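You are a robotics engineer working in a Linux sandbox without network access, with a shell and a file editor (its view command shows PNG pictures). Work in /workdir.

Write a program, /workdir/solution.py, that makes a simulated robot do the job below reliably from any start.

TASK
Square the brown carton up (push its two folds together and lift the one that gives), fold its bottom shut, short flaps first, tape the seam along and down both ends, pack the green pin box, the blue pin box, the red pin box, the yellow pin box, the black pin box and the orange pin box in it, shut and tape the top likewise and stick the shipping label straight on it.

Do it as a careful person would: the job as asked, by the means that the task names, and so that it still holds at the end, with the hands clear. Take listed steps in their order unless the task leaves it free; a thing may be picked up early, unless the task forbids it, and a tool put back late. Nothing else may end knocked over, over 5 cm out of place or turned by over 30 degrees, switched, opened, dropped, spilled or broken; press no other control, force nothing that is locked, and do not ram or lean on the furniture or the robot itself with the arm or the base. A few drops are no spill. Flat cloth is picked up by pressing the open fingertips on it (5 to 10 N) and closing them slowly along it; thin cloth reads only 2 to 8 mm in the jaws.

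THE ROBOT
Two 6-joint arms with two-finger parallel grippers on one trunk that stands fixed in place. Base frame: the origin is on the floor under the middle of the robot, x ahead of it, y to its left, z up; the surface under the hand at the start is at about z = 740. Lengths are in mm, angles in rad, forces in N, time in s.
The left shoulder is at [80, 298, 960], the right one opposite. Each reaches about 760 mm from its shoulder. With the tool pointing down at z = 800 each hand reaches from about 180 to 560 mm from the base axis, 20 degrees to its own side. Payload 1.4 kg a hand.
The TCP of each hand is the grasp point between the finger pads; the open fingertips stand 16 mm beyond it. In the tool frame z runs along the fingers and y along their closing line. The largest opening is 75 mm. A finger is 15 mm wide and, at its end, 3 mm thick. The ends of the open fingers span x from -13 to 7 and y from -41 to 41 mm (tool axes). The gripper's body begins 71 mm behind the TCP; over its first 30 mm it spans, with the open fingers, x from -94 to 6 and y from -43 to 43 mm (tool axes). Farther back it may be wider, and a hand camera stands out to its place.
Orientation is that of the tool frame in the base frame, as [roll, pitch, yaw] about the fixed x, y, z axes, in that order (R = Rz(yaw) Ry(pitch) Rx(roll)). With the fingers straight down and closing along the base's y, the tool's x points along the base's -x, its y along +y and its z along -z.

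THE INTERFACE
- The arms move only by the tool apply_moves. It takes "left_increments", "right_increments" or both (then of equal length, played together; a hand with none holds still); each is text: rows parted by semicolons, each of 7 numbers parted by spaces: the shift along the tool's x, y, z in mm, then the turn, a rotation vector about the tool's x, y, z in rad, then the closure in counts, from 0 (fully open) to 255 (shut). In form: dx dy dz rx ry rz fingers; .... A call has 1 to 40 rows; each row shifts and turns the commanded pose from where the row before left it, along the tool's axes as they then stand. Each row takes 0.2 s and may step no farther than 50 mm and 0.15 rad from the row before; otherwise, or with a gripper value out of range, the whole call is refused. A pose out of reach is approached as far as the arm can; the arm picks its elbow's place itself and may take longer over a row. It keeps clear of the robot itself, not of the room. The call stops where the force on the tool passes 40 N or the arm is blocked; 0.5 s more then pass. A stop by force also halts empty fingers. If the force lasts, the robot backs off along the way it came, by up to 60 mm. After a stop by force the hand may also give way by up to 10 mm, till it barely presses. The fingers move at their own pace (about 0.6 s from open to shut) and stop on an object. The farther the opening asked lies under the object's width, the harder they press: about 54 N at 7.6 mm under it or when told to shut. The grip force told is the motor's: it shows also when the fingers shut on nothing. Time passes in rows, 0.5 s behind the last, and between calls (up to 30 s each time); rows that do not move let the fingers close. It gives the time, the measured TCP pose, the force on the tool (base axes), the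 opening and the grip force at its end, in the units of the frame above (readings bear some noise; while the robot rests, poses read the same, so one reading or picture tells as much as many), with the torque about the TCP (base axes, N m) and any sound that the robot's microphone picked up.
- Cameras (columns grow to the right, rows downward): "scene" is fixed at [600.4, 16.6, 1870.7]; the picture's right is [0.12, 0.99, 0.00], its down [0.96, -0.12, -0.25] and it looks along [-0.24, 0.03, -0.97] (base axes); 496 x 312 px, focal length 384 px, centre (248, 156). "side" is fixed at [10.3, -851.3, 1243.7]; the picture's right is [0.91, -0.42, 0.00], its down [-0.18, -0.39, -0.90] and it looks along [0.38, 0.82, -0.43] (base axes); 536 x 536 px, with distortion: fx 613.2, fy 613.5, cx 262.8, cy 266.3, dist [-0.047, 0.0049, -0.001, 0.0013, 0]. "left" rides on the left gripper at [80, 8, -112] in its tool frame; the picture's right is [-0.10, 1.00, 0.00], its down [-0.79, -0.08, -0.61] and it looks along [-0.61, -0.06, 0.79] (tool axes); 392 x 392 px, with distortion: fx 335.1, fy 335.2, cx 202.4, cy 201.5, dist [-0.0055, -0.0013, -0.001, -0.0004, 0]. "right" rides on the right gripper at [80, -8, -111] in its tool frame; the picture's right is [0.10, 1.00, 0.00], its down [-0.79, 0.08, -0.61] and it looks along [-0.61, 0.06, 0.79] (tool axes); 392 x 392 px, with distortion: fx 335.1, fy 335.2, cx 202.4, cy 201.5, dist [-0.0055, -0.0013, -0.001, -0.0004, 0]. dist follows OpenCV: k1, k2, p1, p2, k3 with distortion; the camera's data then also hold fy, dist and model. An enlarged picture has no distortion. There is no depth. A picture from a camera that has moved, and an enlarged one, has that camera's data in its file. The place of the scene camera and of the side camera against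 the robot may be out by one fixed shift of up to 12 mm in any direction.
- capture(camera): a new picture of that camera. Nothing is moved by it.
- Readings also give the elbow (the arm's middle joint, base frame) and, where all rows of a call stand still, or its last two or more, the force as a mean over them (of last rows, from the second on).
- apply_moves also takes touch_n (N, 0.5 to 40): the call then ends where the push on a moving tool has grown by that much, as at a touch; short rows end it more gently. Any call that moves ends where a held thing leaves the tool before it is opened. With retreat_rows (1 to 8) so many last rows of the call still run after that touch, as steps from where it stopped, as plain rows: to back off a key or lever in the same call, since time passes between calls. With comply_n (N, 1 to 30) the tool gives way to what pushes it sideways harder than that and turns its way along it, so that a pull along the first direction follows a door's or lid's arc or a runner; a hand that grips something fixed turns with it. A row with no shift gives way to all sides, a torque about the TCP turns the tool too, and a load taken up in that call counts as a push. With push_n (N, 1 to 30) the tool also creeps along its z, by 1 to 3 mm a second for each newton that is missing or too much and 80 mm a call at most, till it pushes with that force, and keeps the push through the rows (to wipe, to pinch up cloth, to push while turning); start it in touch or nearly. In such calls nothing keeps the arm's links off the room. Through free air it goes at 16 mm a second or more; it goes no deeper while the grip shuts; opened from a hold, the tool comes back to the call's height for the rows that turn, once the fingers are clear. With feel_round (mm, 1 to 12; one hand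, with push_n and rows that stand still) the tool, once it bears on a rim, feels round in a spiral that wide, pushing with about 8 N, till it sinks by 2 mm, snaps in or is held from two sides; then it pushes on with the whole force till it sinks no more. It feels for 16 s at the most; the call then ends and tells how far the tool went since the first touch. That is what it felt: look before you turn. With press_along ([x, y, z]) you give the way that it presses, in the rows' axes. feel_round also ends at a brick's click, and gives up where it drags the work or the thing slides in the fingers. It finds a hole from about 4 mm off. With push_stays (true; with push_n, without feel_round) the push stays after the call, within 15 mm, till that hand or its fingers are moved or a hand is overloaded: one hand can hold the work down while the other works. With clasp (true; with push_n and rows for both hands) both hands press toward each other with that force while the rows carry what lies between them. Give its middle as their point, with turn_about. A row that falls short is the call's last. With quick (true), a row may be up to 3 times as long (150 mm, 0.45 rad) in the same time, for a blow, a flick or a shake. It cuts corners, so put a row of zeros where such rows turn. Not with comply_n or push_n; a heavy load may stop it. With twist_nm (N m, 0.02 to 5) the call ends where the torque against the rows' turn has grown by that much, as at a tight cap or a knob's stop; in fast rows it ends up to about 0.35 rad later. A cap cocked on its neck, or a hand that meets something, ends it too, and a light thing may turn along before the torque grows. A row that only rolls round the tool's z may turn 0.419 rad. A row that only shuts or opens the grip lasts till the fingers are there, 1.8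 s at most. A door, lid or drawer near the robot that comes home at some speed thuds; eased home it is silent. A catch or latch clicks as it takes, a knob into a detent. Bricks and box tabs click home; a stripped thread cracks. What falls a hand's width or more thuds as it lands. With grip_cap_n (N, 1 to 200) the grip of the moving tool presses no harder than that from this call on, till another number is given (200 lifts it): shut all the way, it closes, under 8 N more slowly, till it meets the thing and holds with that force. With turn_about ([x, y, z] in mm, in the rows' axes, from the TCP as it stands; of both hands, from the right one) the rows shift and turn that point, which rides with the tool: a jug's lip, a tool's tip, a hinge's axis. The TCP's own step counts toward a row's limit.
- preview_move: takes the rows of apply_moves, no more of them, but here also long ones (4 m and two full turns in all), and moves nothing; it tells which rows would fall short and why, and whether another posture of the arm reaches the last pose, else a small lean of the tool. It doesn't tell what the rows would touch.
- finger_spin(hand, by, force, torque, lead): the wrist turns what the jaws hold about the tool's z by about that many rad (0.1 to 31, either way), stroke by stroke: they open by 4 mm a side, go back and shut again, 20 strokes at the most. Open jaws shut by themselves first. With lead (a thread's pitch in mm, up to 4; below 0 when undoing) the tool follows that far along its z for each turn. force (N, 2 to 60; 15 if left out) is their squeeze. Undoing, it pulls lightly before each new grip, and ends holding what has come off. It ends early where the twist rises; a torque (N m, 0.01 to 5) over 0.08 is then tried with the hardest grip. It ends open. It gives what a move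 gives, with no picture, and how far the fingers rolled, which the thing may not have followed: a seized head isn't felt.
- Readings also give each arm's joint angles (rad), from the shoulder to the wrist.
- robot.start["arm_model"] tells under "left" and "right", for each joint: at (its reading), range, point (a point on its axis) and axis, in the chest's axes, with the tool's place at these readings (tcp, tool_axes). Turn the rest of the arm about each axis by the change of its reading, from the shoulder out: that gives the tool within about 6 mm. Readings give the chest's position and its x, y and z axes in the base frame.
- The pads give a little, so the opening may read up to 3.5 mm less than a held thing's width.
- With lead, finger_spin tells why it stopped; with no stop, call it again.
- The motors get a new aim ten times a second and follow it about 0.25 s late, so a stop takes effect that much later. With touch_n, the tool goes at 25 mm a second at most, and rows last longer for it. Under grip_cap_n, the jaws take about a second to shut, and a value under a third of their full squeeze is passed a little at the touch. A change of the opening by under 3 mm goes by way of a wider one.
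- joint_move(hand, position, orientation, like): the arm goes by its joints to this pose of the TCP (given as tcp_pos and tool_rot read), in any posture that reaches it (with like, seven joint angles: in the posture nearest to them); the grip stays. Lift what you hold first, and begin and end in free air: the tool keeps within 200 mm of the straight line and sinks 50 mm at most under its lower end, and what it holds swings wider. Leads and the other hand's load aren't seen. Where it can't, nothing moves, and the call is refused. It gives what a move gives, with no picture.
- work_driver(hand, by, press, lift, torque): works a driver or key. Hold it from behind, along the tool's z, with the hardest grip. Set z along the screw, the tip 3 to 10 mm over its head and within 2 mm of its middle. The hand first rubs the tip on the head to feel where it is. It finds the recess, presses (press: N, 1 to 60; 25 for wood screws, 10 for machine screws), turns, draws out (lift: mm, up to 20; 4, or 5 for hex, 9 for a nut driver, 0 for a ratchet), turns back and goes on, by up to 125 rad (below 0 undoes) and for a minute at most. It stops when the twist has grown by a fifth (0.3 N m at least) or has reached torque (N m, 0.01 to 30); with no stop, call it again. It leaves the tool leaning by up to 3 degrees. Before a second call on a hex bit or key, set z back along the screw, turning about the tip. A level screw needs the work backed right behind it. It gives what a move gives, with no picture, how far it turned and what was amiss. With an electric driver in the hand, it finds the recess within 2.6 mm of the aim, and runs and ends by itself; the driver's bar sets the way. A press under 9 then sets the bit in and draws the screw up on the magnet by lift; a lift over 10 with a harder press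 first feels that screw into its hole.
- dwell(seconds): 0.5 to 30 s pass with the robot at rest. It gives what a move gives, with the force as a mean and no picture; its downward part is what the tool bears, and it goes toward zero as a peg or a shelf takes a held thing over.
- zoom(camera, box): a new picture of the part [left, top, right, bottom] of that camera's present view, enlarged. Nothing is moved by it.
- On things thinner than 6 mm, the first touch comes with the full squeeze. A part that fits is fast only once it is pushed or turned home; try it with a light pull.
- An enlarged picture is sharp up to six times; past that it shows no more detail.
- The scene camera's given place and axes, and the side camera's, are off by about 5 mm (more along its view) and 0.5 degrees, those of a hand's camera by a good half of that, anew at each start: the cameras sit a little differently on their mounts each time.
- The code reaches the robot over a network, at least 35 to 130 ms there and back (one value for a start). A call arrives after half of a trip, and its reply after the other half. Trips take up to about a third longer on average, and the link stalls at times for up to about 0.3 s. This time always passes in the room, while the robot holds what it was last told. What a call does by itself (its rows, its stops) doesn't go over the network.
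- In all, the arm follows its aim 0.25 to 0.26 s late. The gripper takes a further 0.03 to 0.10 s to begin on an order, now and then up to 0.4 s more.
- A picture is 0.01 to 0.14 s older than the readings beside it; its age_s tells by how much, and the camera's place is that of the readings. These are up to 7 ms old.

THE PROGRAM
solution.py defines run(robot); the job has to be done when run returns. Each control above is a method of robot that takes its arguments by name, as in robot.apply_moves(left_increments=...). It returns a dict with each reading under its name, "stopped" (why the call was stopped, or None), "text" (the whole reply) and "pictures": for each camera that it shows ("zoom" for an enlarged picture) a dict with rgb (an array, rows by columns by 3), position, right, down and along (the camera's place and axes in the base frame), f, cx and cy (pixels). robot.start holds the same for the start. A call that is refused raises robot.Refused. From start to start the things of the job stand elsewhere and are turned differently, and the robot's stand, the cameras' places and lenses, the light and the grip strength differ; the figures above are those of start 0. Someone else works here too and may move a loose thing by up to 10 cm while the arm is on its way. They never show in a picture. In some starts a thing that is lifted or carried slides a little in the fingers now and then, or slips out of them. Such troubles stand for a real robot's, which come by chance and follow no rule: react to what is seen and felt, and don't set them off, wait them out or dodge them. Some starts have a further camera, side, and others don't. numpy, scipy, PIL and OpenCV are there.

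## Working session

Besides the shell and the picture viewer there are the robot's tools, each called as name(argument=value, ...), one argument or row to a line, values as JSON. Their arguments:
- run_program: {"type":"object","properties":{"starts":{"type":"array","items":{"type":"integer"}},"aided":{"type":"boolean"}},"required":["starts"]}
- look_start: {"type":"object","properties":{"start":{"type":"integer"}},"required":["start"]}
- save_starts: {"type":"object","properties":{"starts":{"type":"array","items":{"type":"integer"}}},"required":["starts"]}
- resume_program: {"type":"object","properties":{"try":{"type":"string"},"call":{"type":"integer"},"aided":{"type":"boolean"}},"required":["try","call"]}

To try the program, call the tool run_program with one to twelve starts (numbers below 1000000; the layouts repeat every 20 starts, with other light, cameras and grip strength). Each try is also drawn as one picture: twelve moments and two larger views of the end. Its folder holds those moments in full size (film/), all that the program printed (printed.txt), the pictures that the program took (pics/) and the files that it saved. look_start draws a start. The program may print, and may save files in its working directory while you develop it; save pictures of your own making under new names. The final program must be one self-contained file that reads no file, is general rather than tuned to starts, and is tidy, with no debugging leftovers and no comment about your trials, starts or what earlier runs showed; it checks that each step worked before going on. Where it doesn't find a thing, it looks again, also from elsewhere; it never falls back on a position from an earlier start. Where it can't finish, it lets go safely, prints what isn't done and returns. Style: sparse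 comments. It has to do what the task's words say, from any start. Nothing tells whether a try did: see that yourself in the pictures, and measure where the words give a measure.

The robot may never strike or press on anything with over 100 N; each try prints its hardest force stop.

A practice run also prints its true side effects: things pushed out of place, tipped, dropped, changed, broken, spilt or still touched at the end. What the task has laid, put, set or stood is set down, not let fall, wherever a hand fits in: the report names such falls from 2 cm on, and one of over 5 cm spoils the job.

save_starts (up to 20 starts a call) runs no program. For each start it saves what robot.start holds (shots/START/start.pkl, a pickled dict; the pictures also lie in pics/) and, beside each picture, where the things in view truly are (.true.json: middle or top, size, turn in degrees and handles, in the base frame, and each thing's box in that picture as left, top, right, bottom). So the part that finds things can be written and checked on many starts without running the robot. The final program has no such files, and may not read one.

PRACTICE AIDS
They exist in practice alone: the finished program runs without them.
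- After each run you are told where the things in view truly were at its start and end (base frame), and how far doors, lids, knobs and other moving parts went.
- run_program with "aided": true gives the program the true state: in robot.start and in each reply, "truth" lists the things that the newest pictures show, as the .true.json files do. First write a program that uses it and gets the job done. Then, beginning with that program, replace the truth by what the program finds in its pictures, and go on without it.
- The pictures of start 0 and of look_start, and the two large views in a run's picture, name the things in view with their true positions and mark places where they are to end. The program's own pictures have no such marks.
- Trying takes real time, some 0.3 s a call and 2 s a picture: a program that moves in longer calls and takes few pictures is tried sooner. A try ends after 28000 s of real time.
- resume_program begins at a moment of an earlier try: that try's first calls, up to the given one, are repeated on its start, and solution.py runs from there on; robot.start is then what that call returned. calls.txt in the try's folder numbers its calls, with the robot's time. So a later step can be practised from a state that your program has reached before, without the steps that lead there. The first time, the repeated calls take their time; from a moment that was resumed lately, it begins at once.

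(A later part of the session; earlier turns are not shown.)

```bash
cd /workdir && ls && wc -l src/* && cat src/i_pack.py && cat src/z_run.py
```

```text
all20.sh
bak
build.py
dev.py
dev0.py
dry.py
ed.py
errs.sh
mont.py
old
pics
runs
shots
show.sh
solution.py
src
start0
stub_all.py
t_17.py
t_ba.py
t_ba2.py
t_blk.py
t_body.py
t_body2.py
t_body3.py
t_body4.py
t_body5.py
t_br.py
t_cal.py
t_cam.py
t_d.py
t_find.py
t_fit.py
t_g.py
t_h3.py
t_kin.py
t_l.py
t_lay.py
t_lay2.py
t_lay20.py
t_mast.py
t_nf.py
t_p.py
t_pin.py
t_q.py
t_reach.py
t_reach2.py
t_reach3.py
t_reach4.py
t_sv.py
t_views.py
t_w.py
t_ws.py
t_x.py
tmp
   184 src/a_kin.py
   372 src/b_motion.py
   182 src/c_vision.py
   212 src/d_find.py
   131 src/e_sight.py
   200 src/f_gun.py
   656 src/g_carton.py
   161 src/h_tape.py
   160 src/i_pack.py
   131 src/j_label.py
    22 src/z_run.py
  2411 total


BOX_WIDTH, BOX_WEIGHT = 43.0, 2.3
BOX_BALLS = np.array([[-18, 0, -15, 24], [18, 0, -15, 24]], float)
# The fingertips' way into the carton (along, height, the hand's lean): gripper and camera only just pass the rim.
ENTRY = [(-5, 213, 20), (5, 125, 5), (6, 80, 0)]
# A place in the carton: the grasp (lean, the box's middle from the fingers) and the rest of the way.
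FAR = (18, -24), [(-13, 62, 0), (-24, 48, 8), (-39, 32, 18), (-41, 18, 18)]
NEAR = (-8, 26), [(10, 58, -8), (11, 17, -8)]
UPPER = (0, 0), [(-12, 62, 0), (-9, 48, 0)]
UPPER_FAR = (18, 24), [(-13, 66, 0), (-25, 60, 8), (-39, 57, 18), (-40, 48, 18)]
LAYERS = [[[FAR], [NEAR]], [[UPPER, UPPER_FAR]]]


def box_grasp(lean, offset, sideways=0.0):
    """The tool in the frame of a box's lid; the camera is toward that frame's x."""
    return tip([-offset, 0, -19], rx(rad(sideways)) @ ry(rad(lean)) @ -Z, X)


class Packing(Taping):
    def look_for_box(self, name):
        """From the scene camera, then with the left hand from above; updates every box that is seen."""
        middle = self.boxes[name][:3, 3] if name in self.boxes else vec(*self.on_table(-130, 330), TABLE + 30)
        self.park(self.L)
        for attempt in range(4):
            view = self.view_from(self.L, middle, 200 + 70 * attempt) if attempt else self.scene_view(middle, 200)
            found = find_boxes(view, middle, (150 + 40 * attempt,) * 2)
            for other, (_, box) in found.items():
                if other not in self.packed:
                    self.set_box(other, box)
            if name in found:
                return
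        raise Failed(f"the {name} pin box was not found")

    def pick_ease(self, name, box, H, floor=-math.inf):
        T = box @ H
        return self.ease(self.L, [T, shifted(T, 50 * Z)], ("arm", "table", name), floor)

    def pick_for(self, name, box, grasps):
        """The best of these grasps, and the box's frame turned to suit it."""
        self.L.fingers = counts(58)
        return best_of(itertools.product((box, box @ level(0, 0, 0, math.pi)), grasps),
                       lambda o, floor: self.pick_ease(name, *o, floor))

    def take_box(self, name, box, H):
        L, label = self.L, self.boxes[name] @ level(0, -6.5, 0)
        L.fingers = counts(60)
        self.travel({L: shifted(box @ H, 45 * Z)})
        self.settle(L)
        view = self.hand_view(L)
        score, seen = fit_edges([view], BOX_EDGES, label, 14, spread_of(8, 2), 0.8)
        self.note("boxseen", score, inv(label) @ seen, view)
        need(score > 0.4, f"the {name} pin box is not where it was")
        box = seen @ inv(label) @ box
        T = box @ H
        need(not self.move({L: [shifted(T, 28 * Z), T]}, step=15, touch_n=15), f"the hand met something over the {name} pin box")
        self.settle(L, tries=1)
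        self.grip(L, 0)
        need(self.holds(L, BOX_WIDTH + 3, 6.5), f"the {name} pin box was missed")
        self.blocks.pop(name, None)
        self.carried = name, box, H
        L.held, L.loads["weight"] = placed(inv(H), BOX_BALLS), (BOX_WEIGHT * Z, inv(H)[:3, 3])
        self.move({L: shifted(T, 50 * Z)}, step=20)
        self.note("gripped", name, L.gap)
        need(self.holds(L, BOX_WIDTH), f"the {name} pin box slipped from the fingers")

    def let_go_box(self):
        L = self.L
        L.loads, L.held, self.carried = {}, None, None
        self.move({L: L.aim}, rest=1)
        self.grip(L, 51)

    def withdraw(self, *arms):
        """A box that is still in the hand goes back where it was."""
        L = self.L
        if L in arms and self.carried and self.holds(L, BOX_WIDTH):
            self.rise(L, max(20, TABLE + 225 - L.now[2, 3]))
            succeeds(self.set_down, *self.carried)
        self.carried = None
        super().withdraw(*arms)

    def set_down(self, name, place, H):
        L, T = self.L, place @ H
        self.travel({L: shifted(T, 50 * Z)})
        self.move({L: shifted(T, 12 * Z)}, step=15)
        self.settle(L, tries=2)
        self.move({L: T}, step=5)
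        self.let_go_box()
        self.set_box(name, place)
        self.move({L: shifted(T, 50 * Z)})

    def restage(self, name, grasps):
        """Moves a box to a free place on the table where one of these grasps can take it."""
        leans = [box_grasp(lean, offset, sideways) for sideways in (0, 12, -12, 22, -22) for offset in (0, 25, -25)
                 for lean in (15, 0, 30, 45, -15)]
        (box, H), ease = self.pick_for(name, self.boxes[name], leans)
        others = self.things(("table", name)) + [block(self.packing_spot, -130, 130, -160, 160, 0, 200)]

        def worth(place, floor):
            value = min(1.0, (outside(placed(place, BOX_BALLS), others) - 10) / 25,
                        self.inside_table(place[None, :3, 3]) / 50)
            for G in (H, grasps[0]):
                if value > floor:
                    value = min(value, self.pick_ease(name, place, G, floor))
            return value

        spots = [self.on_table(x, y) for y in range(480, 200, -35) for x in range(-290, 60, 35)]
        place, room = best_of([level(x, y, TABLE + 30, math.atan2(300 - y, 60 - x) + rad(turn))
                               for turn in (0, 40, -40, 80, -80) for x, y in spots], worth)
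        self.note("clasp", "restage", name, ease, room)
        self.take_box(name, box, H)
        self.set_down(name, place, H)

    def clear_work_spot(self):
        for name in list(self.boxes):
            zones = [block(self.packing_spot, -83, 83, -113, 113, 0, 200), block(self.middle_spot, -90, 90, -140, 140, 0, 200)]
            if outside(placed(self.boxes[name], BOX_BALLS), zones) < 25:
                self.persist(lambda _: (self.look_for_box(name), self.restage(name, [box_grasp(*NEAR[0])])))

    def put_in(self, across, grasp, stations):
        L = self.L
        way = [self.carton @ tip([across * np.interp(z, [80, 213], [1, 0.5]), v, z],
                                 ry(-across / 600) @ rx(-rad(lean)) @ -Z, Y) for v, z, lean in ENTRY + stations]
        self.travel({L: way[0]})
        self.settle(L)
        try:
            self.move({L: way[1:3]}, step=20)
            self.settle(L, tolerance=2.5, tries=1)
            self.move({L: way[3:]}, step=6, turn=0.05, touch_n=15)
            off = at(inv(self.carton) @ way[-1], TIP) - L.where(self.carton)
            self.note("put", off, L.force)
            need(abs(off).max() < 11, "the pin box does not go into its place")
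            self.let_go_box()
        finally:
            above = [T for T in way if T[2, 3] > L.now[2, 3] + 4]
            succeeds(self.move, {L: above[::-1] or way[:1]}, 20)

    def pack_box(self, name, free):
        options = [(slot, *way) for slot in free for way in slot[1]]
        grasps = [box_grasp(*o[1]) for o in options]
        for again in (False, True):
            self.look_for_box(name)
            (box, H), ease = self.pick_for(name, self.boxes[name], grasps)
            if ease > 0.15 or again:
                break
            self.restage(name, grasps)
        slot, grasp, stations = next(o for o, G in zip(options, grasps) if G is H)
        self.locate(UPRIGHT_OPEN)
        self.take_box(name, box, H)
        self.put_in(slot[0], grasp, stations)
        free.remove(slot)
        self.packed.append(name)

    def pack(self):
        self.draw_to(self.packing_spot, UPRIGHT_OPEN)
        names = iter(COLOURS)
        for layer in LAYERS:
            free = [(across, ways) for ways in layer for across in (30, -30)]
            for _, name in zip(list(free), names):
                self.persist(lambda _: self.pack_box(name, free), 4)


def run(robot):
    job = Labelling(robot)
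    steps = [("look over the table", job.calibrate), ("lay the tape gun ready", job.park_gun),
             ("make room for the carton", job.clear_work_spot), ("square the carton up", job.square),
             ("stand it bottom up", job.stand_inverted), ("fold the bottom's short flaps", job.fold_bottom_shorts),
             ("shut and tape the bottom", job.seal_bottom), ("stand the carton upright", job.stand_upright),
             ("pack the pin boxes", job.pack), ("shut and tape the top", job.seal_top),
             ("turn the carton for the label", job.ready_label), ("stick the label on", job.stick_label)]
    for k, (_, step) in enumerate(steps):
        try:
            step()
        except (Failed, robot.Refused) as trouble:
            print(f"Stopped: {trouble}. Not done: {'; '.join(name for name, _ in steps[k:])}.")
            job.withdraw(job.R, job.L)
            break
    try:
        job.return_gun()
    except (Failed, robot.Refused) as trouble:
        print(f"Stopped: {trouble}. Not done: put the tape gun back.")
    job.withdraw(job.R, job.L)
```

```bash
cd /workdir && cat all20.sh errs.sh stub_all.py dev.py build.py
```

```text
#!/bin/bash
# all20.sh MODES [layouts]
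cd /workdir; m=$1; shift; L=(${@:-0 1 2 3 4 5 6 7 8 9 10 11 12 13 14 15 16 17 18 19}); A=(); B=()
for i in ${!L[@]}; do if ((i%2)); then B+=(${L[$i]}); else A+=(${L[$i]}); fi; done
export OMP_NUM_THREADS=1 OPENBLAS_NUM_THREADS=1
python3 t_d.py $m ${A[@]} > tmp/o1 2>&1 & python3 t_d.py $m ${B[@]} > tmp/o2 2>&1; wait; cat tmp/o1 tmp/o2
#!/bin/bash
# errs.sh RUN [width]
for d in /workdir/runs/$1_start*; do echo "== ${d##*start} $(grep CHECKPOINT $d/log.txt | tail -1 | cut -d' ' -f2-)"; grep -E "GAVE|failed|STOP|SOUND|TEXT|Error" $d/log.txt | grep -v -E "held thing left|SOUND.*snap" | sed 's/ box\[.*//; s/ C\[.*//; s/ gun\[.*//; s/hand out of reach, approached as far as the arm can//' | cut -c1-${2:-150}; done
exec(open('/workdir/dev.py').read())
ALL=['calibrate','park_gun','clear_work_spot','square','stand_inverted','fold_bottom_shorts','seal_bottom','stand_upright','pack','seal_top','ready_label','stick_label','return_gun']
def run(robot):
    stages(robot,Labelling,ALL,pics=('ended','wiped'),truths=('carried','near90','gripped','put','far80'),quiet=('way',),cks=('shut',))
# development harness: exec'd by the experiment solution.py
import glob as _g, pickle, time, os, sys, traceback
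for _f in sorted(_g.glob('/workdir/src/*.py')): exec(compile(open(_f).read(),_f,'exec'))
from PIL import Image
np.set_printoptions(precision=1,suppress=True,linewidth=200)
_log=open('log.txt','a') if '/runs/' in os.getcwd() else sys.stdout
def log(*a):
    print(*a,file=_log,flush=True)
class Counting:
    def __init__(s,robot,n=0):
        s.r=robot;s.n=n;s.start=robot.start;s.Refused=robot.Refused;s.t=robot.start.get('t',0);s.truth={};s.pics=0;s.note(robot.start)
    def note(s,r):
        s.last=r.get('truth') or []
        for t in s.last: s.truth[t['name']+(str([round(v/60) for v in t['centre']]) if t['name']=='pin box' else '')]=t
    def __getattr__(s,k):
        f=getattr(s.r,k)
        def g(**kw):
            s.n+=1
            r=f(**kw)
            s.t=r.get('t',s.t)
            if 'truth' in r: s.note(r)
            if r.get('stopped'): log('   STOP',s.n,r['stopped'][:70],r.get('left_force'),r.get('right_force'))
            h=[l for l in r['text'].split('\n') if l.startswith('heard') and set(l[7:].split(', '))!={'rip'}]
            if h: log('   SOUND',s.n,h)
            if 'short by' in r.get('text',''): log('   TEXT',s.n,[l for l in r['text'].split('\n') if 'short by' in l][0][:200])
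            return r
        return g
def plain(v):
    if isinstance(v,View): return ('VIEW',{**v.__dict__,'blurred':{}})
    if isinstance(v,list): return [plain(x) for x in v]
    if isinstance(v,dict): return {k:plain(x) for k,x in v.items()}
    return v
def unplain(v):
    if isinstance(v,tuple) and len(v)==2 and isinstance(v[0],str) and v[0]=='VIEW':
        o=View.__new__(View);o.__dict__.update(v[1],blurred={});return o
    if isinstance(v,list): return [unplain(x) for x in v]
    if isinstance(v,dict): return {k:unplain(x) for k,x in v.items()}
    return v
def save(j,name):
    d=plain({k:v for k,v in j.__dict__.items() if k not in('robot','L','R','reply')})
    pickle.dump((j.robot.n,d,j.L.__dict__,j.R.__dict__,j.robot.truth),open(f'ck_{name}.pkl','wb'));log('CHECKPOINT',name,'call',j.robot.n,'t',j.robot.t)
def load(cls,robot,path):
    n,d,l,r,truth=pickle.load(open('/workdir/runs/'+path+'.pkl','rb'))
    j=cls.__new__(cls);j.carried=None;j.__dict__.update(unplain(d))
    if robot is not None: j.robot=Counting(robot,n);j.reply=robot.start;j.robot.truth=truth
    else: j.truth=truth
    j.L=Arm.__new__(Arm);j.L.__dict__.update(l);j.R=Arm.__new__(Arm);j.R.__dict__.update(r)
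    return j
_k=[0]
def keep(rgb,name):
    _k[0]+=1;Image.fromarray(rgb).save(f's{_k[0]:02d}_{name}.png')
def shot(j,name,centre,size=250,cam='side'):
    if cam not in j.cams: cam='scene'
    p=j.cams[cam];c=at(inv(camera_pose(p)),centre);u=p['f']*c[:2]/c[2]+[p['cx'],p['cy']];h=p['f']*size/c[2]
    H,W=p['shape'][:2];hx=h*W/H
    r=j.robot.zoom(camera=cam,box=[int(max(0,u[0]-hx)),int(max(0,u[1]-h)),int(min(W,u[0]+hx)),int(min(H,u[1]+h))])
    keep(r['pictures']['zoom']['rgb'],name+'_'+cam);return r.get('truth')
def cams_of(robot): return {c:{**{k:v for k,v in p.items() if k!='rgb'},'shape':p['rgb'].shape} for c,p in robot.start['pictures'].items()}
def state(j,tag='',arms=None):
    log(tag,'n',j.robot.n,*[f"| {a.name[0]} now {a.now[:3,3]} aim-now {a.aim[:3,3]-a.now[:3,3]} dr {deg(rotvec(a.aim[:3,:3]@a.now[:3,:3].T))} F {a.force} gap {a.gap}" for a in arms or (j.L,j.R)])
def brief(T):
    s=[]
    for t in T or []:
        n=t['name'].replace('brown carton','C')
        if 'now' in t and (abs(t['now'])<3 or abs(t['now']-90)<(2 if 'wall' in n else 4)): continue
        if 'now' in t: s.append(f"{''.join(w[0] for w in n.split()[1:])}={t['now']:.0f}" if 'wall' not in n else f"{n.split()[1]}W={t['now']:.0f}")
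        elif n in('C','red tape gun'): s.append(f"{n[-3:]}{[int(v) for v in t['centre']]} yaw{t['yaw']:.0f} tilt{t['tilt']}")
    return ' '.join(sorted(s))
def fresh(robot,cls):
    j=cls(Counting(robot));j.cams=cams_of(robot);return j
def tget(T,name):
    return next((t for t in T or [] if t['name']==name or t['name']=='brown carton '+name),None)
def mg(arm,Ts): return np.round([arm.margin(T) for T in Ts],2).tolist()
def look2(j,n,c,size=220):
    T=shot(j,n,vec(*c),size);T2=j.robot.capture(camera='scene').get('truth') or [];T=list({t['name']:t for t in (T or [])+T2}.values());log(n,brief(T));return T
class Fake:
    def __init__(s,k): s.start=pickle.load(open(f'/workdir/shots/{k}/start.pkl','rb'))
def lay(cls,k):
    j=cls(Fake(k));j.__dict__.update(pickle.load(open(f'/workdir/tmp/lay{k}.pkl','rb')));return j
def plot(j,extra=(),title='',sc=.3):
    im=np.full((int(800*sc),int(1400*sc),3),255,np.uint8)
    px=lambda P:np.int32(np.c_[(750-P[:,1])*sc*1.0-10,(820-P[:,0])*sc])
    def draw(b,c):
        T,h=b;P=at(T,np.array([[sx*h[0],sy*h[1],0] for sx,sy in((1,1),(1,-1),(-1,-1),(-1,1))]));cv2.polylines(im,[px(P)],True,c,1,cv2.LINE_AA)
    draw(block(j.leaflet,-345,135,-590,520,0,0),(180,150,100));draw(PLATFORM,(128,128,128))
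    for n,bs in j.blocks.items():
        if n not in('table','wall'):
            for b in bs[n=='leaflet':]: draw(b,(0,0,0))
    for bs,c in extra:
        for b in bs: draw(b,c)
    cv2.putText(im,title,(3,12),0,.4,(0,0,200),1,cv2.LINE_AA);return Image.fromarray(im)
def fmt(v):
    if isinstance(v,np.ndarray) and v.shape==(4,4): return f'<{v[0,3]:.0f},{v[1,3]:.0f},{v[2,3]:.0f}|{deg(yaw_of(v)):.1f}>'
    if isinstance(v,np.ndarray): return '['+' '.join(f'{x:.1f}' for x in v.ravel())+']'
    if isinstance(v,(float,np.floating)): return f'{v:.2f}'
    if isinstance(v,(tuple,list)): return '('+','.join(map(fmt,v))+')'
    return str(v)
def drawn(view,edges,C):
    im=view.rgb.copy()
    for x0,x1,y0,y1,z,*_ in edges:
        p=(view.pixels(at(C,[[x0,y0,z],[x1,y1,z]]))*8).astype(int)
        for a in p: cv2.circle(im,tuple(map(int,a)),16,(0,0,255),-1,cv2.LINE_AA,3)
    return im
def devcls(cls,pics=(),truths=(),quiet=(),cks=()):
    class Dev(cls):
        def note(s,tag,*a):
            extra=''
            if a and isinstance(a[-1],list) and isinstance(a[-2],View):
                pickle.dump((plain(a[-2]),a[-1],a[-3],s.carton,s.robot.last),open(f'v_{s.robot.n}.pkl','wb'))
                if tag in pics or '*' in pics: keep(drawn(a[-2],a[-1],a[-3]),tag)
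                if tag=='locate' and max(a[1])<.3 and a[0]==0: keep(drawn(a[-2],a[-1],a[-3]),tag)
                a=a[:-2]+('from',s.carton);extra=brief(s.robot.last)
            elif a and isinstance(a[-1],View):
                pickle.dump((plain(a[-1]),s.L.__dict__,s.R.__dict__,getattr(s,'grasp',None),s.boxes,s.robot.last),open(f'h_{tag}_{s.robot.n}.pkl','wb'));a=a[:-1]
            elif tag=='failed':
                T=shot(s,tag,vec(380,0,800),480);keep(s.robot.capture(camera='scene')['pictures']['scene']['rgb'],tag)
                extra=brief(T)+' '+' '.join(f"box{[int(v) for v in t['centre']]}t{t['tilt']}" for t in s.robot.last if t['name']=='pin box')
            elif tag in pics or ('*' in pics and tag not in quiet):
                c=s.focus if getattr(s,'focus',None) is not None else (at(s.carton,[0,0,110]),260)
                T=shot(s,tag,*c);extra=brief(T)
            elif tag in truths: extra=brief(s.robot.capture(camera='scene').get('truth'))
            elif tag=='flat': extra=brief([t for t in s.robot.last if 'now' not in t])
            if tag in cks: save(s,tag+str(s.robot.n))
            if tag not in quiet: log(f'{s.robot.t:.0f}s #{s.robot.n}',tag,*map(fmt,a),extra)
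    return Dev
def stages(robot,cls,names,ck=None,**k):
    """runs stages; ck: 'NNN_start*/ck_x' of this start"""
    D=devcls(cls,**k)
    j=load(D,robot,ck) if ck else fresh(robot,D)
    try:
        for n in names:
            n,*a=n if isinstance(n,tuple) else (n,)
            if callable(n): n(j,*a);n=n.__name__
            else: getattr(j,n)(*a)
            save(j,n+''.join(map(str,a)))
    except Failed as e: log('GAVE UP in',n,e);j.note('failed','end')
    except Exception: log(traceback.format_exc()[-900:])
    return j
import ast,glob,re,sys
s=''.join(open(f).read() for f in sorted(glob.glob('/workdir/src/*.py')))
lines=s.split('\n');drop=set()
for n in ast.walk(ast.parse(s)):
    if isinstance(n,ast.Expr) and isinstance(n.value,ast.Call) and getattr(n.value.func,'attr','')=='note': drop|=set(range(n.lineno-1,n.end_lineno))
    if isinstance(n,ast.FunctionDef) and n.name=='note': drop|=set(range(n.lineno-1,n.end_lineno+1))
s='\n'.join(l for i,l in enumerate(lines) if i not in drop)
s=re.sub(r'except Failed as trouble:(\n\s+if attempt ==)',r'except Failed:\1',s)
ast.parse(s);open(sys.argv[1] if len(sys.argv)>1 else '/workdir/solution.py','w').write(s);print(len(s.split('\n')),'lines')
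```

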